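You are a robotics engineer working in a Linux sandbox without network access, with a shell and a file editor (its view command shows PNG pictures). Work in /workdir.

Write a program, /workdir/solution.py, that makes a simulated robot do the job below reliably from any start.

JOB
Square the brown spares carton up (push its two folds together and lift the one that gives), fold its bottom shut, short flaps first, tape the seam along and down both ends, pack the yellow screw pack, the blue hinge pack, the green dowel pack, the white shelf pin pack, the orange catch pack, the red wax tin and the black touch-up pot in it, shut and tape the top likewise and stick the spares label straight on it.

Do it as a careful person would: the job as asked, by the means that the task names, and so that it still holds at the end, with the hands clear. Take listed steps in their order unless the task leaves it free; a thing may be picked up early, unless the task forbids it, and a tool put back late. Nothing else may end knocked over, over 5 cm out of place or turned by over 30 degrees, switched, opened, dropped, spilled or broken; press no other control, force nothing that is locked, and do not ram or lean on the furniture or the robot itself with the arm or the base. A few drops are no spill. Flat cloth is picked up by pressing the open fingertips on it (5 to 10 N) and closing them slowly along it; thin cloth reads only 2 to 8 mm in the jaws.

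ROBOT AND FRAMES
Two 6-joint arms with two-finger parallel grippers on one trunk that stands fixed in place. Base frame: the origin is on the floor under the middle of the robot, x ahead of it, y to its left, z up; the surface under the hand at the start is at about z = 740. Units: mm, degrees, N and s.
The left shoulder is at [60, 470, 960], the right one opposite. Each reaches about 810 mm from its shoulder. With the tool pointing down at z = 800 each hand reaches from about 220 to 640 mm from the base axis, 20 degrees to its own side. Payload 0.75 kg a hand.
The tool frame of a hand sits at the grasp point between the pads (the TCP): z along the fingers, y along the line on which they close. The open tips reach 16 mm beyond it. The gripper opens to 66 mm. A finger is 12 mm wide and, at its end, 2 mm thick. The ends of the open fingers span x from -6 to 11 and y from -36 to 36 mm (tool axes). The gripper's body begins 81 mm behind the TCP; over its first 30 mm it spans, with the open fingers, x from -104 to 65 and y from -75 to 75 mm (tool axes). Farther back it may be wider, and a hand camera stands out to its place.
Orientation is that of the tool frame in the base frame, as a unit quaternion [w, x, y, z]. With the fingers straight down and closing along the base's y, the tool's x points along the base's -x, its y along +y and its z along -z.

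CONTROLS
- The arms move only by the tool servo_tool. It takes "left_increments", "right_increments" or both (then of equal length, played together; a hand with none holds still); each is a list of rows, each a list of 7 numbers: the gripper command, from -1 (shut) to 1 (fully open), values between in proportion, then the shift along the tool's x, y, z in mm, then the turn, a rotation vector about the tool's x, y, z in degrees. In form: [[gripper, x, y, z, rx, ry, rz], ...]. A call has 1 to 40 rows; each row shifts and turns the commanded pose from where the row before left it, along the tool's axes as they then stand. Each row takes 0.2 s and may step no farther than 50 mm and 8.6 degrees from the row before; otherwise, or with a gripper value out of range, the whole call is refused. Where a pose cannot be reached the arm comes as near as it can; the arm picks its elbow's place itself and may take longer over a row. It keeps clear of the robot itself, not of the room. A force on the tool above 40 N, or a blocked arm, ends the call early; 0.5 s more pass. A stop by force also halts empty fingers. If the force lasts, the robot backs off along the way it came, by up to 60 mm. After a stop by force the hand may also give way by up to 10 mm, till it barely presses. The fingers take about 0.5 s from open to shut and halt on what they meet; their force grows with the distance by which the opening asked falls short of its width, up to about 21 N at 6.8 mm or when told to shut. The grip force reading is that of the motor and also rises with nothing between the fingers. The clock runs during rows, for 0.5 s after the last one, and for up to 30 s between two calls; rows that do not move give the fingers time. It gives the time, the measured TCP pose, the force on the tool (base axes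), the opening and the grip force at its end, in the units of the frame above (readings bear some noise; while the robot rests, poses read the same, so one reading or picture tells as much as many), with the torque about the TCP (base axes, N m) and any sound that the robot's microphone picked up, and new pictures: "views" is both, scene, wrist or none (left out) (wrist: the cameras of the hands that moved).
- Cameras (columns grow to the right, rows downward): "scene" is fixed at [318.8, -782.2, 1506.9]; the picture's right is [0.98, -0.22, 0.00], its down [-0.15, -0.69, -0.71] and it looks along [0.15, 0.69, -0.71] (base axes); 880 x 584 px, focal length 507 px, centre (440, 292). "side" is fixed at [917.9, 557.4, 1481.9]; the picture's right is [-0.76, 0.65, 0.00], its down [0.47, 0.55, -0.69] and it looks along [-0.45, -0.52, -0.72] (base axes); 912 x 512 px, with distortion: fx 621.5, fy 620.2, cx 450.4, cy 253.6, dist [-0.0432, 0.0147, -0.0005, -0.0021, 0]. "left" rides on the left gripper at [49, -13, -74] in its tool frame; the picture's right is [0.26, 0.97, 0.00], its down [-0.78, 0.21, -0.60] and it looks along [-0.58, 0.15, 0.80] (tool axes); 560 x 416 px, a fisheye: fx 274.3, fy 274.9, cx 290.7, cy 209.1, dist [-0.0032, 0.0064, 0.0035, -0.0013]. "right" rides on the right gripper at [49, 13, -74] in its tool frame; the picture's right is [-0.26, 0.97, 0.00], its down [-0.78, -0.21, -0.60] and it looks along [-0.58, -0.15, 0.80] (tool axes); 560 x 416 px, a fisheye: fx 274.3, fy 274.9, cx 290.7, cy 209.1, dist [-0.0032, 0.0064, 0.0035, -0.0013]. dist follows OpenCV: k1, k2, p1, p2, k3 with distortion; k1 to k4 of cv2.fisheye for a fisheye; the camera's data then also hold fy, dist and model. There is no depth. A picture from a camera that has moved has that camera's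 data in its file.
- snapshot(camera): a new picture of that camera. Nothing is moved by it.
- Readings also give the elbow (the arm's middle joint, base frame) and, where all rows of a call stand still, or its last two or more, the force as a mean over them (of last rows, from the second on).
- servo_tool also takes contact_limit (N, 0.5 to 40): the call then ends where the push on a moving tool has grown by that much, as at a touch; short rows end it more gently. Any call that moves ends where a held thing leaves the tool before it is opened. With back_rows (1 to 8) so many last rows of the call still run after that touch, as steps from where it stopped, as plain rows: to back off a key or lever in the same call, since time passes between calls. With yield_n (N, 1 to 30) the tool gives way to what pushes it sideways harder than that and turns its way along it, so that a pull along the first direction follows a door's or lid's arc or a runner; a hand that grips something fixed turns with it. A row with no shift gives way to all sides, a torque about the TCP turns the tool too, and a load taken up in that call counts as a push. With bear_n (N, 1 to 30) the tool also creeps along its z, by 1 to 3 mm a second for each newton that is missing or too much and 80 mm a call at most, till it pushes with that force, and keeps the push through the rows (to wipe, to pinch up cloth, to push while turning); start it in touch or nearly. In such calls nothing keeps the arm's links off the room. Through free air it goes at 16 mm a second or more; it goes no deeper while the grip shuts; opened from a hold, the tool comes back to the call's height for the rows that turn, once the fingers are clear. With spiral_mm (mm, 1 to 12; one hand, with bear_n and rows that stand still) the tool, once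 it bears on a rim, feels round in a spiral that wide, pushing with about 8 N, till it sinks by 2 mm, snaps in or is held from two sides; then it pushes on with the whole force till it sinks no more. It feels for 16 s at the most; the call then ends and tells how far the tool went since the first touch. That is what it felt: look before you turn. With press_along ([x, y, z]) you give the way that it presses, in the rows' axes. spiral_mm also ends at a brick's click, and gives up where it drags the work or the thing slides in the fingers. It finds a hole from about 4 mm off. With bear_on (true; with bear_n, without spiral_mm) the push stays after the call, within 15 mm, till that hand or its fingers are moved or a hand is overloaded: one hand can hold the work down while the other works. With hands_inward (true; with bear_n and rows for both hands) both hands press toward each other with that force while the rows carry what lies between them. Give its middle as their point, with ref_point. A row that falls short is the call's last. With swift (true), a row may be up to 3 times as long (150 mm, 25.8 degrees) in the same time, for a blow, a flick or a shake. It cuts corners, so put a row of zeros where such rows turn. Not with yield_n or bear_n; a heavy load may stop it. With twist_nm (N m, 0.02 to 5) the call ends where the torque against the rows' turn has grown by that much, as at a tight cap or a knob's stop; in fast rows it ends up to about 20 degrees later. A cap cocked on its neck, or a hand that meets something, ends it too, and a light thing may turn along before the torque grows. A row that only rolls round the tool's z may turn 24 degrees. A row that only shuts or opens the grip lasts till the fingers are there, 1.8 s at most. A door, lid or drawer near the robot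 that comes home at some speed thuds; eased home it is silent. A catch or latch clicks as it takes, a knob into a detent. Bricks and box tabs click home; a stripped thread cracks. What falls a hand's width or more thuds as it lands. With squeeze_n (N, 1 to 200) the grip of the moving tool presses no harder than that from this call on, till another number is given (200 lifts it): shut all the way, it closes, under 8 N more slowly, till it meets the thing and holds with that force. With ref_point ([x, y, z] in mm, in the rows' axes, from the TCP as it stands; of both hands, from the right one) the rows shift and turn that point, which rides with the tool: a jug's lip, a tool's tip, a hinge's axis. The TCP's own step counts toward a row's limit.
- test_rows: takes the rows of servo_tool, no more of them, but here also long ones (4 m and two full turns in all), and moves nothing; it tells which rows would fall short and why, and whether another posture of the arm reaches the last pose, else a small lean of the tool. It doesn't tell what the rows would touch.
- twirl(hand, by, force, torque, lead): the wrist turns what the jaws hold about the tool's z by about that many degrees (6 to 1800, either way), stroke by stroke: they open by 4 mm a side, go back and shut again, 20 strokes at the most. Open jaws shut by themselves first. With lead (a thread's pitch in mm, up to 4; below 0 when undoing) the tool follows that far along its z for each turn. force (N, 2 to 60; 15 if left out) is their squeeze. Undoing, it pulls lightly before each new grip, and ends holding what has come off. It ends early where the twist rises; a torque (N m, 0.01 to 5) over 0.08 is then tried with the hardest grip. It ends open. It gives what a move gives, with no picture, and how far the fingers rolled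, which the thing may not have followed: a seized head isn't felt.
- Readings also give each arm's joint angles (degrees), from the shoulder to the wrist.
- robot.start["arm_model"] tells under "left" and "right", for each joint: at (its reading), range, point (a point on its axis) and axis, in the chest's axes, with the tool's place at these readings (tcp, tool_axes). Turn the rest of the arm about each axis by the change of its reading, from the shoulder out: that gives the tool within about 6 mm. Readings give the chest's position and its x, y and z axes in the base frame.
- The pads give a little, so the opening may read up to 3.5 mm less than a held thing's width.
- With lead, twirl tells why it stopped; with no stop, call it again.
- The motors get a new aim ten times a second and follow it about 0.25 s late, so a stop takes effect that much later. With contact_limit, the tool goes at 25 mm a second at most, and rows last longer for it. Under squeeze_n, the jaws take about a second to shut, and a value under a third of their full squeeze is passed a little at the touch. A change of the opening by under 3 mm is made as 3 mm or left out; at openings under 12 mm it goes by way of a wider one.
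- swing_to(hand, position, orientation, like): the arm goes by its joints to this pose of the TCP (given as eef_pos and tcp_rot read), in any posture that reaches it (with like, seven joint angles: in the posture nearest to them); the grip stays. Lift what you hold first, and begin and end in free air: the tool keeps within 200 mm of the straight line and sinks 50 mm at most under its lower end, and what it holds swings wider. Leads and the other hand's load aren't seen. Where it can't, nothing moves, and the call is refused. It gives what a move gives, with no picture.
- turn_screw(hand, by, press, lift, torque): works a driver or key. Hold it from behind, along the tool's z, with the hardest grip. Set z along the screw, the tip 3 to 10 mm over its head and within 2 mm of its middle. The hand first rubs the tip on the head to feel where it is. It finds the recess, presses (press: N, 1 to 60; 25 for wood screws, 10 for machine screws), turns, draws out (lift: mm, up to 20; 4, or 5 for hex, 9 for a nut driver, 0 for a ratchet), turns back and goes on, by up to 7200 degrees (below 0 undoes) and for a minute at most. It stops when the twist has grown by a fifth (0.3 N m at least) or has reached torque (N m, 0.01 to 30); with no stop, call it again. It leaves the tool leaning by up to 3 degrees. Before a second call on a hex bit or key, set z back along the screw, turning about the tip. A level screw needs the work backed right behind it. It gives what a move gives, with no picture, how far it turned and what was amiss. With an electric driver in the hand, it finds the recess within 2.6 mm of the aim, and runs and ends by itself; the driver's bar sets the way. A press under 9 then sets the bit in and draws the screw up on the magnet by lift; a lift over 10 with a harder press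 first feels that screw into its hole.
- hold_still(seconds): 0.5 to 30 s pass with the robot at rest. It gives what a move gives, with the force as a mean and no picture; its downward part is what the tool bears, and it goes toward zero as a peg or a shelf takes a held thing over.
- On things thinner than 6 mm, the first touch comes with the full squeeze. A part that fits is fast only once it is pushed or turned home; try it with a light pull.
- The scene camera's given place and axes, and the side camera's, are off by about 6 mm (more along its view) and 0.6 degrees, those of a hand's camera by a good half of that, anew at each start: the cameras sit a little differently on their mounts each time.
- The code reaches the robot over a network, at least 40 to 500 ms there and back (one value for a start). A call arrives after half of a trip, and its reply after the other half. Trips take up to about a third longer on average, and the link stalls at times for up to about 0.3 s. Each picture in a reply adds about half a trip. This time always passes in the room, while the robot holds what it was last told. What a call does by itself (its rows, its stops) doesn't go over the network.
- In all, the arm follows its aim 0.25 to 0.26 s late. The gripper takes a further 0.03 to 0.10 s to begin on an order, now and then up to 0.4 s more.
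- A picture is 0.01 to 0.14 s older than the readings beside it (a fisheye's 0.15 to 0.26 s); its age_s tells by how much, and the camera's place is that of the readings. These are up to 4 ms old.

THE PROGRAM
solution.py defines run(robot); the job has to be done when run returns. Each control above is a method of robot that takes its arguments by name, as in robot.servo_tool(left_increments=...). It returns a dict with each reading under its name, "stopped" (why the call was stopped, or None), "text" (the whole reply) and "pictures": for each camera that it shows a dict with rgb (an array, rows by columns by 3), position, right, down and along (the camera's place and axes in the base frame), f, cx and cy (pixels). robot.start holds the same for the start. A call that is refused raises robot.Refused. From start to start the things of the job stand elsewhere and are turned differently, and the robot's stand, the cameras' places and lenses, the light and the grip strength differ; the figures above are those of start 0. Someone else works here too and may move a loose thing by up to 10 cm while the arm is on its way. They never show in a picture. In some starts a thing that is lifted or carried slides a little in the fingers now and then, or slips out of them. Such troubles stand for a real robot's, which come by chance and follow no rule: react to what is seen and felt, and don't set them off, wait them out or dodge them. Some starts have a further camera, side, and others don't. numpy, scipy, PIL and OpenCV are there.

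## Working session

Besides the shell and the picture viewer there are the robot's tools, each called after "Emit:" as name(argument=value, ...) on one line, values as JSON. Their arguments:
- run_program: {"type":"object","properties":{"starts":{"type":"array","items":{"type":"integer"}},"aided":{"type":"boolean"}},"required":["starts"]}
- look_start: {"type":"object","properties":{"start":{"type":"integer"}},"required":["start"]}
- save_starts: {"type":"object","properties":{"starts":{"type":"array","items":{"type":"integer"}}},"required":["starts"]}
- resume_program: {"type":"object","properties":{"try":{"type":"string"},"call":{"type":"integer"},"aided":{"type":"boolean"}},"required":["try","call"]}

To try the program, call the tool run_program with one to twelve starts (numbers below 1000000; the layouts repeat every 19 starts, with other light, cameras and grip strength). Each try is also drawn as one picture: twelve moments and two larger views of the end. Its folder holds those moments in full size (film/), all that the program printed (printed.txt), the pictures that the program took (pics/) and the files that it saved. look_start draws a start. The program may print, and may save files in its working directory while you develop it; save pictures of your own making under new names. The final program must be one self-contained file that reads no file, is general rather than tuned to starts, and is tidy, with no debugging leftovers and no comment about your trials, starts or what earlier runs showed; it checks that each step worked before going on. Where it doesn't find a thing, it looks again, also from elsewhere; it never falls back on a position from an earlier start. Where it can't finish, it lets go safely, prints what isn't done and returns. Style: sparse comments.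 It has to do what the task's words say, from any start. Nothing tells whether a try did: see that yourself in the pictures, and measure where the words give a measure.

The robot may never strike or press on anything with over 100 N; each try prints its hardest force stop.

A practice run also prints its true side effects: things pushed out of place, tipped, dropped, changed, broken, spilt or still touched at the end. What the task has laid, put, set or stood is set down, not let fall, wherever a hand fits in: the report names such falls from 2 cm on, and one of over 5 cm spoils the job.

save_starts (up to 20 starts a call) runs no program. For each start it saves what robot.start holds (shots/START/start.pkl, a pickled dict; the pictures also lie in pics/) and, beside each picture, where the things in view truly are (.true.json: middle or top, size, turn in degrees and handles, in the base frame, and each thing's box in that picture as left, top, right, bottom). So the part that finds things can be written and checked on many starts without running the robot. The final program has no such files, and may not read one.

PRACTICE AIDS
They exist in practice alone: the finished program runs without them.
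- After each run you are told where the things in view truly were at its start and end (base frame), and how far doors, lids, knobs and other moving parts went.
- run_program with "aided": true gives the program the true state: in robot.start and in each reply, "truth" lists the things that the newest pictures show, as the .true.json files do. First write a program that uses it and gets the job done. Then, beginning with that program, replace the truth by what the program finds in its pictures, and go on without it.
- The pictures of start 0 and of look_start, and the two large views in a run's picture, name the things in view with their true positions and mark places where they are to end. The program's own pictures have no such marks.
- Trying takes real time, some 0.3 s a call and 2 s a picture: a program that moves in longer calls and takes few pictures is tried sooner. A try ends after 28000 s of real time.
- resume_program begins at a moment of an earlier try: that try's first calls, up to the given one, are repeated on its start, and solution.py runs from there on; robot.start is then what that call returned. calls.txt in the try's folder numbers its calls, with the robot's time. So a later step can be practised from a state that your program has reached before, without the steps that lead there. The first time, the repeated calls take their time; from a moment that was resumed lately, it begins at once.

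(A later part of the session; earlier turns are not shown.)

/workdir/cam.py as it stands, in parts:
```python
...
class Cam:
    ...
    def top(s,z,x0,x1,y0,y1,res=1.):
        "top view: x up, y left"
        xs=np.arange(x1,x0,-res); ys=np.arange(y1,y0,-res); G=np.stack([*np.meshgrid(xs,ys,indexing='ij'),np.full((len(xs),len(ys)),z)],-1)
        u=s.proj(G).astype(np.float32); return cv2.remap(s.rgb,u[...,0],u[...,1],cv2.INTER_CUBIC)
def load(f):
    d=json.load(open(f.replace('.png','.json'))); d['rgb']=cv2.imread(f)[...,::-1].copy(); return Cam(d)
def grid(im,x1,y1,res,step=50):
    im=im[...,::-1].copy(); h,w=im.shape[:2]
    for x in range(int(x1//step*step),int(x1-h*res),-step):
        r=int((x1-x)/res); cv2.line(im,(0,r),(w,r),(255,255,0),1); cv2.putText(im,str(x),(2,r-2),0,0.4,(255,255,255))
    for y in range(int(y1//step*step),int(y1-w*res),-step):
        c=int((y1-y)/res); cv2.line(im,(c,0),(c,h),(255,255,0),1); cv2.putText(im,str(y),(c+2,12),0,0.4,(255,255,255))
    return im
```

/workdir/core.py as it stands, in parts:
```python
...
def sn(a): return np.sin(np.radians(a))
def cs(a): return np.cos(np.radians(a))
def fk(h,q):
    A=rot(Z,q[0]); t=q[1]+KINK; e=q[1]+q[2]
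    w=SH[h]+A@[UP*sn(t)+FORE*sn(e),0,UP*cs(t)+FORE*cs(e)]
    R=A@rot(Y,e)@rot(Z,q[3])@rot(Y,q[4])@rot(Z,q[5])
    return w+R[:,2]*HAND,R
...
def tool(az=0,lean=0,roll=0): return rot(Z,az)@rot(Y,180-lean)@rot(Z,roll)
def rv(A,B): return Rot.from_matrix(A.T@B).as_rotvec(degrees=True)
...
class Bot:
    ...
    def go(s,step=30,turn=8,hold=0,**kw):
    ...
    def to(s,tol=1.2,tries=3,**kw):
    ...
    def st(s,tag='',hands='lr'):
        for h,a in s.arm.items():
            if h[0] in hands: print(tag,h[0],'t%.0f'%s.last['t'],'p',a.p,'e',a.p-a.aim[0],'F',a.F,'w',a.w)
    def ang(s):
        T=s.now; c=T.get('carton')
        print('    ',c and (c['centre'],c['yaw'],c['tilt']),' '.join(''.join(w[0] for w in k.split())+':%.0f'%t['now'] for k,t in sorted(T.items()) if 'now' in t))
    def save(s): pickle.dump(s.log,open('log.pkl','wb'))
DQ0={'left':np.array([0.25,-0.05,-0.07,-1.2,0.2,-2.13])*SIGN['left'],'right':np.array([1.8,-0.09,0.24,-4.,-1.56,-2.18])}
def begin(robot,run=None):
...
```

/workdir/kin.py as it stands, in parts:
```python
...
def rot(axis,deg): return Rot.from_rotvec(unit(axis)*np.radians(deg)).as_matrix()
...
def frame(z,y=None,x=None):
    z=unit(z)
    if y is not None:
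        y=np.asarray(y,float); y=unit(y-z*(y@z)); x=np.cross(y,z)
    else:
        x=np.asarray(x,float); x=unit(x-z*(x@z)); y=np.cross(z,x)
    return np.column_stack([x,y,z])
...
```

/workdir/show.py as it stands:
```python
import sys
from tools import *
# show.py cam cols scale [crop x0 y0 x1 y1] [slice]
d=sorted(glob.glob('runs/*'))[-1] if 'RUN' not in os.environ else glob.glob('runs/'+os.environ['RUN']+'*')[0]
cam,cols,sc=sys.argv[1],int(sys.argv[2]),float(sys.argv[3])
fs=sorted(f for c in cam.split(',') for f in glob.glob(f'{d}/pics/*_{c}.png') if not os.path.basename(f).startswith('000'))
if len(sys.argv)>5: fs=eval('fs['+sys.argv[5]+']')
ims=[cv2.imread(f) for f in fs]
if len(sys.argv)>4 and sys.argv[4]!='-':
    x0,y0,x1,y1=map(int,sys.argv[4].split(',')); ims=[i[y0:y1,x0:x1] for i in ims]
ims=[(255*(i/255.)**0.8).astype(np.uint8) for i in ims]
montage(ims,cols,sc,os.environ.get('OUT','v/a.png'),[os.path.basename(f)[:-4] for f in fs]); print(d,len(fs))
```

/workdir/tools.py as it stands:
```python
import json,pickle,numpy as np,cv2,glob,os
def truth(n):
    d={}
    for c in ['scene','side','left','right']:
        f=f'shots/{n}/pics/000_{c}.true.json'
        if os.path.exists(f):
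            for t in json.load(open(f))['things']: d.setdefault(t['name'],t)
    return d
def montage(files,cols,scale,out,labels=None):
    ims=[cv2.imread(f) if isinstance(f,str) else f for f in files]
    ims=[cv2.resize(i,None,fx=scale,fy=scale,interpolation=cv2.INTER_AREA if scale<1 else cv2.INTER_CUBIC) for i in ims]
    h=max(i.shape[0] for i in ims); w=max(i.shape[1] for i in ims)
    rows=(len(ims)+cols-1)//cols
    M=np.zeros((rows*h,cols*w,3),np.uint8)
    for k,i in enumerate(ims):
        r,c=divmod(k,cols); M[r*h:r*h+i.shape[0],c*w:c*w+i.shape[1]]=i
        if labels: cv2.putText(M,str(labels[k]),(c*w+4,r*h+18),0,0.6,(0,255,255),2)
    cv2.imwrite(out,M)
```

Emit:
resume_program(try="runs/014_start0", call=15, aided=true)

```text
start 0: the program ran to its end; ended at 41 s after 6 calls; force stops 0; side effects: sp carton is still touched; sp carton right is still touched; sp carton left is still touched; picture: runs/015_start0/film.png
truly, at the start (base frame, mm): brown spares carton middle [405.0, 20.0, 742.0], turned -95.0 degrees; yellow screw pack middle [386.0, 237.0, 766.0], turned -67.0 degrees; brown spares carton inside top [361.0, 23.0, 828.0], turned -95.0 degrees; blue hinge pack middle [354.0, 331.0, 762.0], turned -74.0 degrees; green dowel pack middle [462.0, 262.0, 769.0], turned -76.0 degrees; white shelf pin pack middle [430.0, 357.0, 764.0], turned -65.0 degrees; orange catch pack middle [538.0, 287.0, 763.0], turned -69.0 degrees; red wax tin middle [511.0, 384.0, 761.0], turned -71.0 degrees; black touch-up pot middle [612.0, 317.0, 769.0], turned -71.0 degrees; spares label middle [436.0, -502.0, 824.0], turned -90.0 degrees; brown spares carton back bottom flap middle [297.0, -141.0, 752.0], turned to 0.0 degrees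 (shut 90.0, open 0.0); brown spares carton back wall middle [390.0, -150.0, 752.0], turned to 178.0 degrees (shut 90.0, open 0.0); brown spares carton front bottom flap middle [312.0, 28.0, 742.0], turned to 0.0 degrees (shut 90.0, open 0.0); brown spares carton right bottom flap middle [297.0, -177.0, 745.0], turned to -0.0 degrees (shut 90.0, open 0.0); brown spares carton left bottom flap middle [319.0, 62.0, 749.0], turned to 0.0 degrees (shut 90.0, open 0.0); brown spares carton right wall middle [387.0, -185.0, 745.0], turned to 2.0 degrees (shut 90.0, open 0.0)
truly, at the end (base frame, mm): brown spares carton middle [412.0, 24.0, 762.0], turned -94.0 degrees; yellow screw pack middle [386.0, 237.0, 766.0], turned -68.0 degrees; brown spares carton inside top [369.0, 41.0, 847.0], turned -94.0 degrees; blue hinge pack middle [354.0, 332.0, 762.0], turned -75.0 degrees; green dowel pack middle [462.0, 262.0, 769.0], turned -77.0 degrees; white shelf pin pack middle [430.0, 357.0, 764.0], turned -66.0 degrees; orange catch pack middle [538.0, 288.0, 763.0], turned -70.0 degrees; red wax tin middle [511.0, 384.0, 761.0], turned -72.0 degrees; black touch-up pot middle [612.0, 318.0, 769.0], turned -72.0 degrees; spares label middle [436.0, -502.0, 824.0], turned -90.0 degrees; brown spares carton left wall middle [414.0, 60.0, 763.0], turned to 2.0 degrees (shut 90.0, open 0.0); brown spares carton right wall middle [398.0, -177.0, 798.0], turned to 2.0 degrees (shut 90.0, open 0.0); brown spares carton right bottom flap middle [309.0, -171.0, 798.0], turned to -0.0 degrees (shut 90.0, open 0.0); brown spares carton left bottom flap middle [324.0, 66.0, 763.0], turned to 0.0 degrees (shut 90.0, open 0.0); brown spares carton back wall middle [401.0, -142.0, 799.0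], turned to 178.0 degrees (shut 90.0, open 0.0); red carton tape gun middle [438.0, -363.0, 778.0], turned 2.0 degrees
truly, parts that move: brown spares carton back bottom flap turns from 90 (shut) to 0 (open) degrees: 0 at the start, 0 to 0 on the way, 0 at the end; brown spares carton back wall turns from 90 (shut) to 0 (open) degrees: 178 at the start, 178 to 178 on the way, 178 at the end; brown spares carton front bottom flap turns from 90 (shut) to 0 (open) degrees: 0 at the start, 0 to 0 on the way, 0 at the end; brown spares carton right bottom flap turns from 90 (shut) to 0 (open) degrees: -0 at the start, -0 to -0 on the way, -0 at the end; brown spares carton left bottom flap turns from 90 (shut) to 0 (open) degrees: 0 at the start, 0 to 0 on the way, 0 at the end; brown spares carton right wall turns from 90 (shut) to 0 (open) degrees: 2 at the start, 2 to 2 on the way, 2 at the end; brown spares carton left wall turns from 90 (shut) to 0 (open) degrees: 2 at the start, 2 to 2 on the way, 2 at the end; brown spares carton left top flap turns from 90 (shut) to 0 (open) degrees: 0 at the start, 0 to 0 on the way, 0 at the end
 l t28 p [405.9 152.2 755.7] e [15.8 14.9  1.5] F [ 1.3 11.4 11.7] w 0.0
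 r t28 p [ 359.8 -271.5  759.4] e [ -0.9 -14.7  -8.2] F [ 6.  -8.3 -6.1] w 0.0
     ([408.0, 22.0, 743.0], -95.0, 0) bw:178 lbf:0 ltf:0 lw:2 rbf:-0
 l t30 p [405.9 152.3 755.7] e [15.8 15.   1.5] F [ 1.1 11.2 11.4] w 0.0
 r t30 p [ 361.4 -271.3  769.2] e [  0.6 -15.8  -8.2] F [ 6.6 -9.6 -5.5] w 0.0
     ([409.0, 22.0, 746.0], -95.0, 2) bw:178 lbf:0 ltf:0 lw:2 rbf:-0
 l t33 p [405.9 152.3 755.7] e [15.8 15.   1.5] F [ 0.5 11.2 11.4] w 0.0
 r t33 p [ 362.8 -270.9  779.6] e [  1.9 -16.8  -7.7] F [  6.3 -10.9  -4.9] w 0.0
     ([409.0, 22.0, 749.0], -95.0, 3) bw:178 lbf:0 ltf:0 lw:2 rbf:-0
 l t35 p [405.9 152.3 755.7] e [15.8 15.   1.5] F [ 0.2 11.2 11.3] w 0.0
 r t35 p [ 364.  -269.9  792.4] e [  2.9 -17.9  -7.5] F [  6.5 -11.8  -4. ] w 0.0
     ([410.0, 23.0, 753.0], -95.0, 5) bw:178 lbf:0 lw:2 rbf:-0 rw:2
 l t38 p [406.  152.5 755.7] e [15.9 15.2  1.5] F [-0.5 12.1 11.4] w 0.0
 r t38 p [ 368.5 -269.3  806.7] e [  7.1 -20.3  -7.8] F [  6.  -15.1  -3. ] w 0.0
     ([411.0, 23.0, 757.0], -94.0, 7) bw:178 lbf:0 lw:2 rbf:-0 rw:2
 l t40 p [406.2 152.8 755.6] e [16.1 15.5  1.5] F [-0.9 12.6 11.3] w 0.0
 r t40 p [ 369.7 -267.4  821.6] e [  7.9 -22.5  -7.4] F [  4.  -16.4  -1.6] w 0.0
     ([412.0, 24.0, 762.0], -94.0, 9) bw:178 lbf:0 lw:2 rbf:-0 rw:2
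```

```bash
cd /workdir; python - <<'E'
from cam import *
from tools import *
ims=[]
for n,c,z in ((0,'scene',833),(0,'side',833),(0,'scene',740),(0,'side',740)):
    k=load(f'shots/{n}/pics/000_{c}.png'); im=k.top(z,0,400,-700,700,2.8); im=(255*(im/255.)**0.6).astype(np.uint8)
    ims.append(grid(im,400,700,2.8,100))
montage(ims,2,1.3,'v/a.png',['scene833','side833','scene740','side740'])
E
```

```text
(no output)
```

View /workdir/v/a.png

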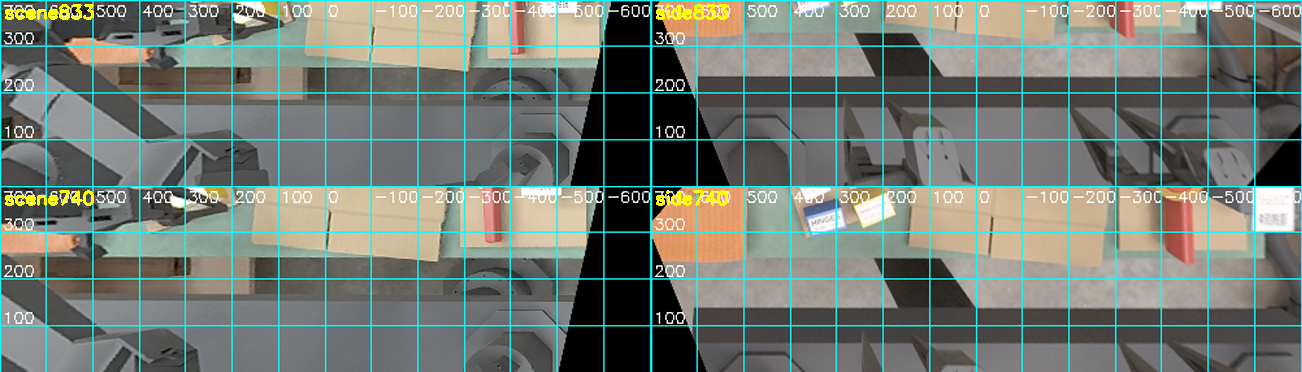

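```bash
cd /workdir; cat > solution.py <<'E'
import sys; sys.path.insert(0,'/workdir')
from core import *
def run(robot):
    b=begin(robot)
    c=np.array([405,20,740.]); u=rot(Z,-95)@X; v=np.cross(Z,u)
    def L(dv,z,s=15,lean=28):
        R=frame(-Z*cs(lean)+v*sn(lean),x=-u); return (c+u*s+Z*z+v*dv-R@[0,-33,16],R,1)
    def Rr(s,z,lean,dv=-20):
        R=frame(-Z*cs(lean)-u*sn(lean),x=-v); return (c+u*s+Z*z+v*dv-R[:,2]*16,R,-1)
    def S(): b.st(); b.ang(); print('    tip',(b.L.p+b.L.R@[0,-33,16]-c)@np.c_[u,v,Z])
    b.go(left=L(-145,100),right=Rr(303,100,10),hold=2)
    b.to(left=L(-145,8),right=Rr(303,8,10),hold=2,views='left,scene'); S()
    b.go(left=L(-126,8),step=3,hold=2,views='both'); S()
    b.go(left=L(-126,-12),right=Rr(303,-4,10),step=3,hold=2,views='both'); S()
    for k,z in ((8,-2),(10,12),(12,24),(14,36),(16,48),(0,48)):
        b.go(right=Rr(290-k,z,10+z/4),step=3,hold=2,views='both'); S()
    b.save()
E
```

```text
(no output)
```

Emit:
run_program(starts=[0], aided=true)

```text
start 0: the program ran to its end; ended at 35 s after 15 calls; force stops 1, the hardest at 40 N; side effects: none; picture: runs/016_start0/film.png
truly, at the start (base frame, mm): brown spares carton middle [405.0, 20.0, 742.0], turned -95.0 degrees; yellow screw pack middle [386.0, 237.0, 766.0], turned -67.0 degrees; brown spares carton inside top [361.0, 23.0, 828.0], turned -95.0 degrees; blue hinge pack middle [354.0, 331.0, 762.0], turned -74.0 degrees; green dowel pack middle [462.0, 262.0, 769.0], turned -76.0 degrees; white shelf pin pack middle [430.0, 357.0, 764.0], turned -65.0 degrees; orange catch pack middle [538.0, 287.0, 763.0], turned -69.0 degrees; red wax tin middle [511.0, 384.0, 761.0], turned -71.0 degrees; black touch-up pot middle [612.0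, 317.0, 769.0], turned -71.0 degrees; spares label middle [436.0, -502.0, 824.0], turned -90.0 degrees; brown spares carton back bottom flap middle [297.0, -141.0, 752.0], turned to 0.0 degrees (shut 90.0, open 0.0); brown spares carton back wall middle [390.0, -150.0, 752.0], turned to 178.0 degrees (shut 90.0, open 0.0); brown spares carton front bottom flap middle [312.0, 28.0, 742.0], turned to 0.0 degrees (shut 90.0, open 0.0); brown spares carton right bottom flap middle [297.0, -177.0, 745.0], turned to -0.0 degrees (shut 90.0, open 0.0); brown spares carton left bottom flap middle [319.0, 62.0, 749.0], turned to 0.0 degrees (shut 90.0, open 0.0); brown spares carton right wall middle [387.0, -185.0, 745.0], turned to 2.0 degrees (shut 90.0, open 0.0)
truly, at the end (base frame, mm): brown spares carton middle [408.0, 31.0, 742.0], turned -96.0 degrees; yellow screw pack middle [386.0, 237.0, 766.0], turned -67.0 degrees; brown spares carton inside top [364.0, 35.0, 828.0], turned -96.0 degrees; blue hinge pack middle [354.0, 331.0, 762.0], turned -74.0 degrees; green dowel pack middle [462.0, 262.0, 769.0], turned -76.0 degrees; white shelf pin pack middle [430.0, 357.0, 764.0], turned -65.0 degrees; orange catch pack middle [538.0, 287.0, 763.0], turned -69.0 degrees; red wax tin middle [511.0, 384.0, 761.0], turned -71.0 degrees; black touch-up pot middle [612.0, 317.0, 769.0], turned -71.0 degrees; spares label middle [436.0, -502.0, 824.0], turned -90.0 degrees; brown spares carton front bottom flap middle [315.0, 40.0, 742.0], turned to 0.0 degrees (shut 90.0, open 0.0); brown spares carton left bottom flap middle [322.0, 75.0, 749.0], turned to 0.0 degrees (shut 90.0, open 0.0); brown spares carton right wall middle [388.0, -173.0, 745.0], turned to 2.0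 degrees (shut 90.0, open 0.0); brown spares carton left wall middle [411.0, 66.0, 749.0], turned to 2.0 degrees (shut 90.0, open 0.0); brown spares carton right bottom flap middle [299.0, -164.0, 745.0], turned to -0.0 degrees (shut 90.0, open 0.0); red carton tape gun middle [438.0, -363.0, 778.0], turned 2.0 degrees
truly, parts that move: brown spares carton back bottom flap turns from 90 (shut) to 0 (open) degrees: 0 at the start, 0 to 0 on the way, 0 at the end; brown spares carton back wall turns from 90 (shut) to 0 (open) degrees: 178 at the start, 178 to 178 on the way, 178 at the end; brown spares carton front bottom flap turns from 90 (shut) to 0 (open) degrees: 0 at the start, 0 to 0 on the way, 0 at the end; brown spares carton right bottom flap turns from 90 (shut) to 0 (open) degrees: -0 at the start, -0 to -0 on the way, -0 at the end; brown spares carton left bottom flap turns from 90 (shut) to 0 (open) degrees: 0 at the start, 0 to 0 on the way, 0 at the end; brown spares carton right wall turns from 90 (shut) to 0 (open) degrees: 2 at the start, 2 to 2 on the way, 2 at the end; brown spares carton left wall turns from 90 (shut) to 0 (open) degrees: 2 at the start, 2 to 2 on the way, 2 at the end
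 l t9 p [287.   14.  787.9] e [23.3 -8.2 38.5] F [ 0.8 -2.2  3.7] w 65.9
 r t9 p [ 355.4 -284.5  761.9] e [0.2 5.8 3. ] F [-2.3 -0.7  1.7] w 0.0
     ([405.0, 20.0, 742.0], -95.0, 0) bw:178 fbf:0 lbf:0 lw:2 rbf:-0
    tip [  16.1 -138.3   18. ]
 l t14 p [319.5   7.5 812. ] e [19.8 -6.6 34.4] F [-4.2 10.8  1.7] w 65.9
 r t14 p [ 355.4 -284.8  761.7] e [0.2 5.5 2.8] F [-1.5 -0.8  1.1] w 0.0
     ([405.0, 20.0, 742.0], -95.0, 0) bw:178 fbf:0 lbf:0 lw:2 rbf:-0
    tip [  19.1 -104.8   41.7]
 l t18 p [320.    6.  795.1] e [20.3 -8.2 37.5] F [-1.7  4.9  3.6] w 65.9
 r t18 p [ 356.1 -281.7  756.1] e [-2.3  1.2  4.4] F [-7.3 -5.5 12.3] w 0.0
     ([405.0, 20.0, 742.0], -95.0, 0) fbf:0 lbf:0 lw:2 rbf:-0 rw:2
    tip [  20.6 -104.1   24.8]
STOP stopped in row 10 (right hand): the force on the tool passed its limit at 40 N (the readings are fro
 l t21 p [320.1   6.4 794.7] e [0. 0. 0.] F [-0.8  4.5  3.6] w 65.9
 r t21 p [ 357.8 -277.9  757.4] e [0. 0. 0.] F [-20.7 -23.7  26.5] w 0.0
     ([407.0, 26.0, 742.0], -95.0, 0) bw:178 fbf:0 lbf:0 lw:2 rbf:-0
    tip [  20.1 -104.1   24.5]
 l t24 p [320.2   6.2 794.9] e [ 0.1 -0.2  0.2] F [-0.9  3.1  0.6] w 65.9
 r t24 p [ 357.4 -267.2  761.5] e [-3.  -6.4 -6.1] F [ 4.   1.4 -5. ] w 0.0
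     ([407.0, 26.0, 742.0], -95.0, 0) bw:178 fbf:0 lbf:0 lw:2 rbf:-0
    tip [  20.2 -103.9   24.7]
 l t26 p [320.2   6.1 794.9] e [ 0.1 -0.3  0.2] F [-1.   2.9  0.7] w 65.9
 r t26 p [ 357.4 -260.2  775.7] e [-3.  -0.6 -3.7] F [ 7.   4.7 -5.3] w 0.0
     ([408.0, 31.0, 742.0], -96.0, 0) bw:178 fbf:0 lbf:0 lw:2 rbf:-0 rw:2
    tip [  20.3 -103.9   24.7]
 l t29 p [320.3   6.  795. ] e [ 0.2 -0.4  0.3] F [-1.   2.5  0.4] w 65.9
 r t29 p [ 358.8 -261.2  786.8] e [-1.8 -2.9 -4.3] F [ 7.   4.7 -5.3] w 0.0
     ([408.0, 31.0, 742.0], -96.0, 0) bw:178 fbf:0 lbf:0 lw:2 rbf:-0 rw:2
    tip [  20.4 -103.8   24.8]
 l t31 p [320.3   5.9 795.1] e [ 0.2 -0.5  0.3] F [-0.6  1.8  0.7] w 65.9
 r t31 p [ 358.4 -258.4  798.5] e [-2.3 -1.2 -4.3] F [ 7.1  4.5 -5. ] w 0.0
     ([408.0, 31.0, 742.0], -96.0, 0) bw:178 fbf:0 lbf:0 lw:2 rbf:-0 rw:2
    tip [  20.5 -103.7   24.7]
 l t34 p [320.3   5.8 795.2] e [ 0.2 -0.6  0.4] F [-0.5  1.7  0.7] w 65.9
 r t34 p [ 358.5 -274.5  798.2] e [-0.8 -1.4 -4.6] F [ 7.2  3.8 -4.8] w 0.0
     ([408.0, 31.0, 742.0], -96.0, 0) fbf:0 lbf:0 lw:2 rbf:-0 rw:2
    tip [  20.6 -103.7   24.8]
```

```bash
cd /workdir; cat > solution.py <<'E'
import sys; sys.path.insert(0,'/workdir')
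from core import *
def run(robot):
    b=begin(robot); first=True
    b.go(left=([330,100,900],tool(-60,0)),hold=2)
    def test(h,p,R):
        pa,Ra=fk(h,b.arm[h].qc)
        return robot.test_rows(**{h+'_increments':[[1.,*map(float,Ra.T@(np.array(p)-pa)),*map(float,rv(Ra,R))]]})
    r=test('left',[250,0,760],frame(-Z*cs(28)+X*sn(28),x=Y)); print(r)
    r=test('left',[350,0,760],frame(-Z*cs(28)+X*sn(28),x=Y)); print(r)
    ok=r['text']
    for lean in (0,15,30,45,60,90):
      out=[]
      for nm,xd in (('x=+Y',Y),('cam down',-X*cs(lean)-Z*sn(lean)),('cam up',X*cs(lean)+Z*sn(lean))):
        R=frame(-Z*cs(lean)+X*sn(lean),x=xd); lo,hi=170,500; z=760 if lean<50 else 860
        for i in range(6):
            m=(lo+hi)/2; t=test('left',[m,100,z],R)['text']
            if t[:25]==ok[:25]: hi=m
            else: lo=m
        out.append((nm,round(hi)))
      print(lean,out)
E
```

```text
(no output)
```

Emit:
run_program(starts=[0])

```text
start 0: the program ran to its end; ended at 46 s after 111 calls; force stops 0; side effects: none; picture: runs/017_start0/film.png
truly, at the start (base frame, mm): brown spares carton middle [405.0, 20.0, 742.0], turned -95.0 degrees; yellow screw pack middle [386.0, 237.0, 766.0], turned -67.0 degrees; brown spares carton inside top [361.0, 23.0, 828.0], turned -95.0 degrees; blue hinge pack middle [354.0, 331.0, 762.0], turned -74.0 degrees; green dowel pack middle [462.0, 262.0, 769.0], turned -76.0 degrees; white shelf pin pack middle [430.0, 357.0, 764.0], turned -65.0 degrees; orange catch pack middle [538.0, 287.0, 763.0], turned -69.0 degrees; red wax tin middle [511.0, 384.0, 761.0], turned -71.0 degrees; black touch-up pot middle [612.0, 317.0, 769.0], turned -71.0 degrees; spares label middle [436.0, -502.0, 824.0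], turned -90.0 degrees; brown spares carton back bottom flap middle [297.0, -141.0, 752.0], turned to 0.0 degrees (shut 90.0, open 0.0); brown spares carton back wall middle [390.0, -150.0, 752.0], turned to 178.0 degrees (shut 90.0, open 0.0); brown spares carton front bottom flap middle [312.0, 28.0, 742.0], turned to 0.0 degrees (shut 90.0, open 0.0); brown spares carton right bottom flap middle [297.0, -177.0, 745.0], turned to -0.0 degrees (shut 90.0, open 0.0); brown spares carton left bottom flap middle [319.0, 62.0, 749.0], turned to 0.0 degrees (shut 90.0, open 0.0); brown spares carton right wall middle [387.0, -185.0, 745.0], turned to 2.0 degrees (shut 90.0, open 0.0)
truly, at the end (base frame, mm): brown spares carton middle [405.0, 20.0, 742.0], turned -95.0 degrees; yellow screw pack middle [386.0, 237.0, 766.0], turned -67.0 degrees; brown spares carton inside top [361.0, 23.0, 828.0], turned -95.0 degrees; blue hinge pack middle [354.0, 331.0, 762.0], turned -74.0 degrees; green dowel pack middle [462.0, 262.0, 769.0], turned -76.0 degrees; white shelf pin pack middle [430.0, 357.0, 764.0], turned -65.0 degrees; orange catch pack middle [538.0, 287.0, 763.0], turned -69.0 degrees; red wax tin middle [511.0, 384.0, 761.0], turned -71.0 degrees; black touch-up pot middle [612.0, 317.0, 769.0], turned -71.0 degrees; spares label middle [436.0, -502.0, 824.0], turned -90.0 degrees; brown spares carton left bottom flap middle [319.0, 62.0, 749.0], turned to 0.0 degrees (shut 90.0, open 0.0); brown spares carton front bottom flap middle [312.0, 28.0, 742.0], turned to 0.0 degrees (shut 90.0, open 0.0); brown spares carton left wall middle [408.0, 55.0, 749.0], turned to 2.0 degrees (shut 90.0, open 0.0); brown spares carton left top flap middle [498.0, 47.0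, 749.0], turned to 0.0 degrees (shut 90.0, open 0.0); brown spares carton front top flap middle [498.0, 11.0, 742.0], turned to 0.0 degrees (shut 90.0, open 0.0); brown spares carton back bottom flap middle [297.0, -141.0, 752.0], turned to 0.0 degrees (shut 90.0, open 0.0)
truly, parts that move: brown spares carton back bottom flap turns from 90 (shut) to 0 (open) degrees: 0 at the start, 0 to 0 on the way, 0 at the end; brown spares carton back wall turns from 90 (shut) to 0 (open) degrees: 178 at the start, 178 to 178 on the way, 178 at the end; brown spares carton front bottom flap turns from 90 (shut) to 0 (open) degrees: 0 at the start, 0 to 0 on the way, 0 at the end; brown spares carton right bottom flap turns from 90 (shut) to 0 (open) degrees: -0 at the start, -0 to -0 on the way, -0 at the end; brown spares carton left bottom flap turns from 90 (shut) to 0 (open) degrees: 0 at the start, 0 to 0 on the way, 0 at the end; brown spares carton right wall turns from 90 (shut) to 0 (open) degrees: 2 at the start, 2 to 2 on the way, 2 at the end; brown spares carton left wall turns from 90 (shut) to 0 (open) degrees: 2 at the start, 2 to 2 on the way, 2 at the end; brown spares carton left top flap turns from 90 (shut) to 0 (open) degrees: 0 at the start, 0 to 0 on the way, 0 at the end
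{'stopped': None, 'text': "left hand would fall short: row 1 (row 1: the arm would meet the robot's body; short by 42.0 mm and 9.0 degrees; no clear posture reaches the last pose from here; it does with the tool turned by [0.0, 30.0, 0.0] degrees about the base axes)", 'left hand would fall short': "row 1 (row 1: the arm would meet the robot's body; short by 42.0 mm and 9.0 degrees; no clear posture reaches the last pose from here; it does with the tool turned by [0.0, 30.0, 0.0] degrees about the base axes)", 'pictures': {}}
{'stopped': None, 'text': 'every row is in reach', 'every row is in reach': '', 'pictures': {}}
0 [('x=+Y', 232), ('cam down', 227), ('cam up', 201)]
15 [('x=+Y', 268), ('cam down', 258), ('cam up', 304)]
30 [('x=+Y', 283), ('cam down', 273), ('cam up', 335)]
45 [('x=+Y', 294), ('cam down', 289), ('cam up', 340)]
60 [('x=+Y', 237), ('cam down', 175), ('cam up', 335)]
90 [('x=+Y', 340), ('cam down', 345), ('cam up', 350)]
```

```bash
cd /workdir; cat > solution.py <<'E'
import sys; sys.path.insert(0,'/workdir')
from core import *
def run(robot):
    b=begin(robot)
    c=np.array([405,20,740.]); u=rot(Z,-95)@X; v=np.cross(Z,u)
    def L(dv,z,s=15,lean=28):
        R=frame(-Z*cs(lean)+v*sn(lean),x=-u); return (c+u*s+Z*z+v*dv-R@[0,-33,16],R,1)
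    def R2(dv,z,s=190,lean=10):
        R=frame(-Z*cs(lean)+v*sn(lean),x=u); return (c+u*s+Z*z+v*dv-R@[0,33,16],R,1)
    def Rr(s,z,lean,dv=-20):
        R=frame(-Z*cs(lean)-u*sn(lean),x=-v); return (c+u*s+Z*z+v*dv-R[:,2]*16,R,-1)
    def S(): b.st(); b.ang(); print('    tip',(b.L.p+b.L.R@[0,-33,16]-c)@np.c_[u,v,Z])
    b.go(left=L(-145,100,-40,14),right=R2(-145,100,230,14),hold=2)
    b.to(left=L(-145,7,-40,14),right=R2(-145,8,230,14),hold=2,views='left,scene'); S()
    b.to(left=L(-100,7,-40,14),right=R2(-100,8,230,14),step=5,hold=2,views='left,scene'); S()
    b.go(left=[L(-110,10,-40,14),L(-110,40)],right=[R2(-110,10,230,14),R2(-110,80,230,14)],hold=2)
    t=b.T['carton']; c=np.array([*t['centre'][:2],740.]); u=rot(Z,t['yaw'])@X; v=np.cross(Z,u)
    b.to(left=L(-145,8),right=Rr(303,60,10),hold=2)
    b.to(left=L(-145,8),right=Rr(303,6,10),hold=2,views='left,scene'); S()
    b.go(left=L(-126,8),step=3,hold=2,views='both'); S()
    b.go(left=L(-126,-12),step=3,hold=2,views='both'); S()
    for k,z in ((8,6),(10,16),(12,26),(14,36),(16,48),(0,48)):
        b.go(right=Rr(290-k,z,10+z/4),step=3,hold=2,views='both'); S()
    b.save()
E
```

```text
(no output)
```

Emit:
run_program(starts=[0], aided=true)

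```text
start 0: the program ran to its end; ended at 58 s after 31 calls; force stops 0; side effects: sp carton front bottom is still touched; picture: runs/018_start0/film.png
truly, at the start (base frame, mm): brown spares carton middle [405.0, 20.0, 742.0], turned -95.0 degrees; yellow screw pack middle [386.0, 237.0, 766.0], turned -67.0 degrees; brown spares carton inside top [361.0, 23.0, 828.0], turned -95.0 degrees; blue hinge pack middle [354.0, 331.0, 762.0], turned -74.0 degrees; green dowel pack middle [462.0, 262.0, 769.0], turned -76.0 degrees; white shelf pin pack middle [430.0, 357.0, 764.0], turned -65.0 degrees; orange catch pack middle [538.0, 287.0, 763.0], turned -69.0 degrees; red wax tin middle [511.0, 384.0, 761.0], turned -71.0 degrees; black touch-up pot middle [612.0, 317.0, 769.0], turned -71.0 degrees; spares label middle [436.0, -502.0, 824.0], turned -90.0 degrees; brown spares carton back bottom flap middle [297.0, -141.0, 752.0], turned to 0.0 degrees (shut 90.0, open 0.0); brown spares carton back wall middle [390.0, -150.0, 752.0], turned to 178.0 degrees (shut 90.0, open 0.0); brown spares carton front bottom flap middle [312.0, 28.0, 742.0], turned to 0.0 degrees (shut 90.0, open 0.0); brown spares carton right bottom flap middle [297.0, -177.0, 745.0], turned to -0.0 degrees (shut 90.0, open 0.0); brown spares carton left bottom flap middle [319.0, 62.0, 749.0], turned to 0.0 degrees (shut 90.0, open 0.0); brown spares carton right wall middle [387.0, -185.0, 745.0], turned to 2.0 degrees (shut 90.0, open 0.0)
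truly, at the end (base frame, mm): brown spares carton middle [452.0, 16.0, 742.0], turned -94.0 degrees; yellow screw pack middle [386.0, 237.0, 766.0], turned -67.0 degrees; brown spares carton inside top [408.0, 20.0, 829.0], turned -94.0 degrees; blue hinge pack middle [354.0, 331.0, 762.0], turned -74.0 degrees; green dowel pack middle [462.0, 262.0, 769.0], turned -76.0 degrees; white shelf pin pack middle [430.0, 357.0, 764.0], turned -65.0 degrees; orange catch pack middle [538.0, 287.0, 763.0], turned -69.0 degrees; red wax tin middle [511.0, 384.0, 761.0], turned -71.0 degrees; black touch-up pot middle [612.0, 317.0, 769.0], turned -71.0 degrees; spares label middle [436.0, -502.0, 824.0], turned -90.0 degrees; brown spares carton front bottom flap middle [359.0, 23.0, 742.0], turned to -0.0 degrees (shut 90.0, open 0.0); brown spares carton left bottom flap middle [365.0, 58.0, 748.0], turned to 0.4 degrees (shut 90.0, open 0.0); brown spares carton right bottom flap middle [348.0, -182.0, 745.0], turned to -0.1 degrees (shut 90.0, open 0.0); red carton tape gun middle [438.0, -363.0, 778.0], turned 2.0 degrees; brown spares carton left wall middle [455.0, 52.0, 749.0], turned to 2.0 degrees (shut 90.0, open 0.0); brown spares carton back wall middle [440.0, -153.0, 752.0], turned to 178.0 degrees (shut 90.0, open 0.0)
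truly, parts that move: brown spares carton back bottom flap turns from 90 (shut) to 0 (open) degrees: 0 at the start, 0 to 0.2 on the way, 0.2 at the end; brown spares carton back wall turns from 90 (shut) to 0 (open) degrees: 178 at the start, 174 to 178 on the way, 178 at the end; brown spares carton front bottom flap turns from 90 (shut) to 0 (open) degrees: 0 at the start, 0 to 0 on the way, -0 at the end; brown spares carton right bottom flap turns from 90 (shut) to 0 (open) degrees: -0 at the start, -0.1 to -0 on the way, -0.1 at the end; brown spares carton left bottom flap turns from 90 (shut) to 0 (open) degrees: 0 at the start, 0 to 0.8 on the way, 0.4 at the end; brown spares carton right wall turns from 90 (shut) to 0 (open) degrees: 2 at the start, 2 to 12.1 on the way, 12.1 at the end; brown spares carton left wall turns from 90 (shut) to 0 (open) degrees: 2 at the start, 2 to 12.1 on the way, 2 at the end
5.1 770.2] e [ 0.3  3.1 -1.2] F [-5.3  9.8  3.1] w 65.9
 r t17 p [ 313.4 -202.2  771.3] e [-1.9  1.5  3.1] F [-5.9 -5.   3.7] w 65.9
     ([438.0, 18.0, 742.0], -95.0, 0) bbf:0 fbf:-0 lbf:0 lw:2 rbf:-0 rw:2
    tip [-38.9 -99.7   6.7]
 l t34 p [313.6  17.1 774.5] e [ 5.1  5.5 -7.2] F [ 0.7 -0.7 -3.4] w 65.9
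 r t34 p [ 391.1 -284.2  762. ] e [2.8 3.5 3. ] F [ 2.1 -0.6  3.1] w 0.0
     ([437.0, 19.0, 742.0], -94.0, 0) bw:178 fbf:-0 lbf:0 lw:2 rbf:-0
    tip [  11.7 -145.6    5. ]
 l t38 p [333.5  16.3 777.2] e [ 0.8  4.2 -0.5] F [-5.3 11.   3.1] w 65.9
 r t38 p [ 390.4 -284.5  761.5] e [2.1 3.3 2.5] F [ 0.  -0.   2.4] w 0.0
     ([443.0, 17.0, 742.0], -96.0, 0) bw:178 fbf:-0 lbf:0 lw:2 rbf:-0
    tip [  10.6 -125.5    7.5]
 l t41 p [337.6  11.  775. ] e [ 4.9 -1.1 17.4] F [-7.  12.2 20.9] w 65.0
 r t41 p [ 390.  -284.5  761.2] e [1.6 3.3 2.2] F [0.  0.1 2.3] w 0.0
     ([448.0, 11.0, 742.0], -96.0, 0) bw:178 fbf:-0 lbf:0 lw:2 rbf:-0
    tip [  15.5 -120.3    4.9]
 l t44 p [339.   11.1 775.1] e [ 6.3 -1.  17.5] F [-6.1 11.3 20.3] w 65.0
 r t44 p [ 393.  -277.5  762.3] e [ -0.2 -13.1   0.6] F [-10.1 -13.5   8. ] w 0.0
     ([450.0, 13.0, 742.0], -95.0, 0) bw:178 fbf:-0 lbf:0 lw:2 rbf:-0
    tip [  15.3 -118.9    4.9]
 l t47 p [339.8  11.4 775. ] e [ 7.1 -0.7 17.4] F [-5.7 10.7 20.2] w 64.8
 r t47 p [ 396.4 -277.   763.4] e [  3.  -14.   -8.2] F [ 6.  -8.  -5.8] w 0.0
     ([451.0, 15.0, 742.0], -95.0, 0) bw:178 fbf:-0 lbf:0 lw:2 rbf:-0
    tip [  15.  -118.1    4.8]
 l t49 p [340.7  11.7 775.1] e [ 8.  -0.4 17.5] F [-5.3 10.7 19.8] w 64.8
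 r t49 p [ 399.  -276.1  773.6] e [  5.5 -14.3  -7.8] F [ 8.  -7.4 -5.7] w 0.0
     ([452.0, 16.0, 742.0], -94.0, 0) bw:174 fbf:-0 lbf:0 lw:6 rbf:-0
    tip [  14.7 -117.1    4.9]
 l t52 p [341.   11.8 775.1] e [ 8.3 -0.3 17.5] F [-5.1  9.9 19.8] w 64.8
 r t52 p [ 400.  -274.5  784.4] e [  6.5 -14.1  -6.8] F [ 8.8 -7.  -4.6] w 0.0
     ([452.0, 16.0, 742.0], -94.0, 0) fbf:-0 lbf:0 lw:10 rbf:-0 rw:10
    tip [  14.5 -116.9    4.9]
 l t54 p [341.4  11.6 774.9] e [ 8.7 -0.5 17.3] F [-6.  10.4 20.3] w 64.6
 r t54 p [ 399.8 -273.5  794. ] e [  6.2 -14.3  -8.8] F [12.2 -5.2 -9. ] w 0.0
     ([452.0, 17.0, 742.0], -94.0, 0) fbf:-0 lbf:1 lw:12 rbf:-0 rw:12
    tip [  14.7 -116.4    4.7]
 l t57 p [341.5  11.4 774.9] e [ 8.8 -0.7 17.3] F [-4.7  9.  19.3] w 64.8
 r t57 p [ 391.5 -269.9  800.2] e [-0.7  5.2 -2.7] F [ 8.   4.  -4.9] w 0.0
     ([452.0, 16.0, 742.0], -94.0, 0) bw:178 fbf:-0 lbf:0 lw:2 rbf:-0
    tip [  14.9 -116.3    4.7]
```

```bash
cd /workdir
cat > solution.py <<'E'
import sys; sys.path.insert(0,'/workdir')
from core import *
def run(robot):
    b=begin(robot)
    c=np.array([405,20,740.]); u=rot(Z,-95)@X; v=np.cross(Z,u)
    def L1(dv,z,s=15,lean=28):
        R=frame(-Z*cs(lean)+v*sn(lean),x=-u); return (c+u*s+Z*z+v*dv-R@[0,-33,16],R,1)
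    def L(dv,z,s=20,lean=46):
        R=frame(-Z*cs(lean)+v*sn(lean),x=-u); return (c+u*s+Z*z+v*dv-R@[0,-2,16],R,-1)
    def R2(dv,z,s=190,lean=10):
        R=frame(-Z*cs(lean)+v*sn(lean),x=u); return (c+u*s+Z*z+v*dv-R@[0,33,16],R,1)
    def Rr(s,z,lean,dv=-30):
        R=frame(-Z*cs(lean)-u*sn(lean),x=-v); return (c+u*s+Z*z+v*dv-R@[0,-33,16],R,1)
    def arc(th,r=160):
        return Rr(120+r*cs(th)+3.5*sn(th),3.5+r*sn(th)-3.5*cs(th),min(14+th*0.6,50+th*0.1))
    def S(): b.st(); b.ang(); print('    tip',(b.L.p+b.L.R@[0,-2,16]-c)@np.c_[u,v,Z])
    b.go(left=L1(-145,100,-40,14),right=R2(-145,100,230,14),hold=2)
    b.to(left=L1(-145,7,-40,14),right=R2(-145,8,230,14),hold=2)
    b.to(left=L1(-80,7,-40,14),right=R2(-80,8,230,14),step=5,hold=2)
    b.go(left=[L1(-90,10,-40,14),L1(-90,60)],right=[R2(-90,10,230,14),R2(-90,80,230,14)],hold=2,views='scene')
    t=b.T['carton']; c=np.array([*t['centre'][:2],740.]); u=rot(Z,t['yaw'])@X; v=np.cross(Z,u)
    b.go(left=L(-145,40),right=Rr(298,60,14),hold=2)
    b.to(left=L(-143,10),right=Rr(298,3,14),hold=2,views='left,scene'); S()
    b.go(left=[L(-132,10),L(-122,0),L(-122,-12)],step=3,hold=2,views='both'); S()
    c=c+v*((np.array(b.T['carton']['centre'])-c)@v)
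    b.go(right=[Rr(284,3,14),Rr(282,20,16)],step=3,hold=2,views='both'); S()
    for th in (15,30,45,60,75,90,105):
        b.go(right=[arc(th-8),arc(th)],step=6,hold=2,views='scene'); S()
    b.go(right=[arc(k) for k in (95,85,75,65,55,45)],step=6,hold=2,views='scene'); S()
    b.save()
E
```

```text
(no output)
```

Emit:
run_program(starts=[0], aided=true)

```text
start 0: the program ran to its end; ended at 70 s after 27 calls; force stops 0; side effects: sp carton right is still touched; sp carton front bottom is still touched; picture: runs/019_start0/film.png
truly, at the start (base frame, mm): brown spares carton middle [405.0, 20.0, 742.0], turned -95.0 degrees; yellow screw pack middle [386.0, 237.0, 766.0], turned -67.0 degrees; brown spares carton inside top [361.0, 23.0, 828.0], turned -95.0 degrees; blue hinge pack middle [354.0, 331.0, 762.0], turned -74.0 degrees; green dowel pack middle [462.0, 262.0, 769.0], turned -76.0 degrees; white shelf pin pack middle [430.0, 357.0, 764.0], turned -65.0 degrees; orange catch pack middle [538.0, 287.0, 763.0], turned -69.0 degrees; red wax tin middle [511.0, 384.0, 761.0], turned -71.0 degrees; black touch-up pot middle [612.0, 317.0, 769.0], turned -71.0 degrees; spares label middle [436.0, -502.0, 824.0], turned -90.0 degrees; brown spares carton back bottom flap middle [297.0, -141.0, 752.0], turned to 0.0 degrees (shut 90.0, open 0.0); brown spares carton back wall middle [390.0, -150.0, 752.0], turned to 178.0 degrees (shut 90.0, open 0.0); brown spares carton front bottom flap middle [312.0, 28.0, 742.0], turned to 0.0 degrees (shut 90.0, open 0.0); brown spares carton right bottom flap middle [297.0, -177.0, 745.0], turned to -0.0 degrees (shut 90.0, open 0.0); brown spares carton left bottom flap middle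 [319.0, 62.0, 749.0], turned to 0.0 degrees (shut 90.0, open 0.0); brown spares carton right wall middle [387.0, -185.0, 745.0], turned to 2.0 degrees (shut 90.0, open 0.0)
truly, at the end (base frame, mm): brown spares carton middle [478.0, 16.0, 742.0], turned -95.0 degrees; yellow screw pack middle [386.0, 237.0, 766.0], turned -67.0 degrees; brown spares carton inside top [434.0, 20.0, 828.0], turned -95.0 degrees; blue hinge pack middle [354.0, 331.0, 762.0], turned -74.0 degrees; green dowel pack middle [462.0, 262.0, 769.0], turned -76.0 degrees; white shelf pin pack middle [430.0, 357.0, 764.0], turned -65.0 degrees; orange catch pack middle [538.0, 287.0, 763.0], turned -69.0 degrees; red wax tin middle [511.0, 384.0, 761.0], turned -71.0 degrees; black touch-up pot middle [612.0, 317.0, 769.0], turned -71.0 degrees; spares label middle [436.0, -502.0, 824.0], turned -90.0 degrees; brown spares carton front bottom flap middle [385.0, 25.0, 742.0], turned to -0.0 degrees (shut 90.0, open 0.0); brown spares carton right wall middle [462.0, -163.0, 804.0], turned to 46.3 degrees (shut 90.0, open 0.0); brown spares carton right bottom flap middle [372.0, -155.0, 804.0], turned to -0.0 degrees (shut 90.0, open 0.0); brown spares carton back wall middle [467.0, -101.0, 868.0], turned to 133.7 degrees (shut 90.0, open 0.0); brown spares carton left bottom flap middle [394.0, 87.0, 807.0], turned to -0.2 degrees (shut 90.0, open 0.0); brown spares carton back bottom flap middle [374.0, -92.0, 868.0], turned to 0.1 degrees (shut 90.0, open 0.0)
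truly, parts that move: brown spares carton back bottom flap turns from 90 (shut) to 0 (open) degrees: 0 at the start, 0 to 0.1 on the way, 0.1 at the end; brown spares carton back wall turns from 90 (shut) to 0 (open) degrees: 178 at the start, 77.2 to 178 on the way, 133.7 at the end; brown spares carton front bottom flap turns from 90 (shut) to 0 (open) degrees: 0 at the start, 0 to 0.8 on the way, -0 at the end; brown spares carton right bottom flap turns from 90 (shut) to 0 (open) degrees: -0 at the start, -0 to -0 on the way, -0 at the end; brown spares carton left bottom flap turns from 90 (shut) to 0 (open) degrees: 0 at the start, -0.2 to 0.3 on the way, -0.2 at the end; brown spares carton right wall turns from 90 (shut) to 0 (open) degrees: 2 at the start, 2 to 102.8 on the way, 46.3 at the end; brown spares carton left wall turns from 90 (shut) to 0 (open) degrees: 2 at the start, 2 to 2 on the way, 2 at the end; brown spares carton right top flap turns from 90 (shut) to 0 (open) degrees: -0 at the start, -0 to -0 on the way, -0 at the end
 0.0
 r t35 p [ 404.5 -250.9  764.9] e [-0.6  6.2  4.1] F [0.5 0.3 2.3] w 65.9
     ([474.0, 11.0, 742.0], -97.0, 0) bbf:0 bw:178 fbf:-0 lbf:-0 rbf:-0
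    tip [  20.7 -114.8    3.5]
 l t40 p [333.5   7.3 755.8] e [ 8.8 -1.3 15.2] F [-4.5  8.7 16.1] w 0.0
 r t40 p [ 421.1 -242.5  776.3] e [-1.3 -6.9 -8.2] F [ 9.1 -0.6 -5.5] w 65.9
     ([476.0, 13.0, 742.0], -96.0, 0) bbf:0 bw:175 fbf:-0 lbf:-0 rbf:-0
    tip [  20.5 -129.1    3.5]
 l t43 p [335.    8.  755.8] e [10.4 -0.6 15.2] F [-4.5  8.4 16. ] w 0.0
 r t43 p [ 425.7 -240.3  803.2] e [ 3.1 -8.1 -5.9] F [ 9.2 -1.6 -5.2] w 65.9
     ([477.0, 15.0, 742.0], -96.0, 0) bbf:0 bw:167 fbf:-0 lbf:-0 rbf:-0 rw:13
    tip [  19.7 -127.7    3.5]
 l t46 p [335.5   8.  755.8] e [10.9 -0.6 15.2] F [-4.2  7.5 15.8] w 0.0
 r t46 p [ 427.2 -228.   846.3] e [ 3.7 -6.3 -5.2] F [ 7.6 -1.1 -3.8] w 65.9
     ([478.0, 16.0, 742.0], -95.0, 0) bbf:0 bw:152 fbf:0 lbf:-0 rbf:-0 rw:28
    tip [  19.6 -127.2    3.5]
 l t50 p [335.5   7.9 755.8] e [10.9 -0.7 15.2] F [-4.3  7.1 16.1] w 0.0
 r t50 p [ 424.5 -204.7  880.2] e [-0.8 -2.5 -7.7] F [ 5.   0.9 -6.1] w 65.9
     ([478.0, 16.0, 743.0], -95.0, 1) bbf:0 bw:138 fbf:1 lbf:-0 rbf:-0 rw:42
    tip [  19.7 -127.2    3.5]
 l t53 p [335.4   7.8 755.8] e [10.8 -0.8 15.2] F [-3.8  6.8 15.4] w 0.0
 r t53 p [ 427.4 -181.3  907.6] e [-0.2 -6.2 -8.3] F [ 0.5 -1.6 -5.5] w 65.9
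     ([478.0, 16.0, 742.0], -95.0, 0) bbf:0 bw:124 fbf:0 lbf:-0 rbf:-0 rw:56
    tip [  19.8 -127.3    3.5]
 l t56 p [335.5   7.7 755.8] e [10.9 -0.9 15.2] F [-3.7  6.2 15.2] w 0.0
 r t56 p [ 430.5 -145.5  931.8] e [ 0.  -3.8 -1.8] F [-8.9 -5.6  1.3] w 65.9
     ([478.0, 16.0, 742.0], -95.0, 0) bbf:0 bw:107 fbf:-0 lbf:-0 rbf:-0 rw:73
    tip [  19.9 -127.2    3.5]
 l t59 p [335.5   7.7 755.7] e [10.9 -0.9 15.1] F [-3.6  6.3 15.1] w 0.0
 r t59 p [ 435.8 -106.9  940.5] e [ 1.8 -5.3  0.4] F [-8.8 -6.7  0.4] w 65.9
     ([478.0, 16.0, 742.0], -95.0, 0) bbf:0 bw:92 fbf:-0 rbf:-0 rtf:-0 rw:88
    tip [  19.9 -127.2    3.4]
 l t62 p [335.6   7.6 755.7] e [11.  -1.  15.1] F [-3.5  6.  15.3] w 0.0
 r t62 p [439.5 -66.4 936.6] e [ 1.9 -5.3  1. ] F [-8.1 -7.2  2.3] w 65.9
     ([478.0, 16.0, 742.0], -95.0, 0) bbf:0 bw:77 fbf:-0 rbf:-0 rtf:-0 rw:103
    tip [  20.  -127.1    3.4]
 l t69 p [335.6   7.5 755.7] e [11.  -1.1 15.1] F [-3.5  5.4 14.8] w 0.0
 r t69 p [ 424.6 -197.7  889. ] e [-0.6  4.5  1.1] F [ 5.1  2.3 -1.7] w 65.9
     ([478.0, 16.0, 742.0], -95.0, 0) bbf:0 bw:134 fbf:-0 lbf:-0 rbf:-0 rw:46
    tip [  20.1 -127.1    3.4]
```

```bash
cd /workdir; tail -9 runs/019_start0/calls.txt; python show.py scene 3 0.95 230,100,600,430 -6:
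```

```text
19 40.5 s servo_tool
20 43.4 s servo_tool
21 46.5 s servo_tool
22 49.6 s servo_tool
23 52.7 s servo_tool
24 55.6 s servo_tool
25 58.7 s servo_tool
26 61.8 s servo_tool
27 69.3 s servo_tool
runs/019_start0 6
```

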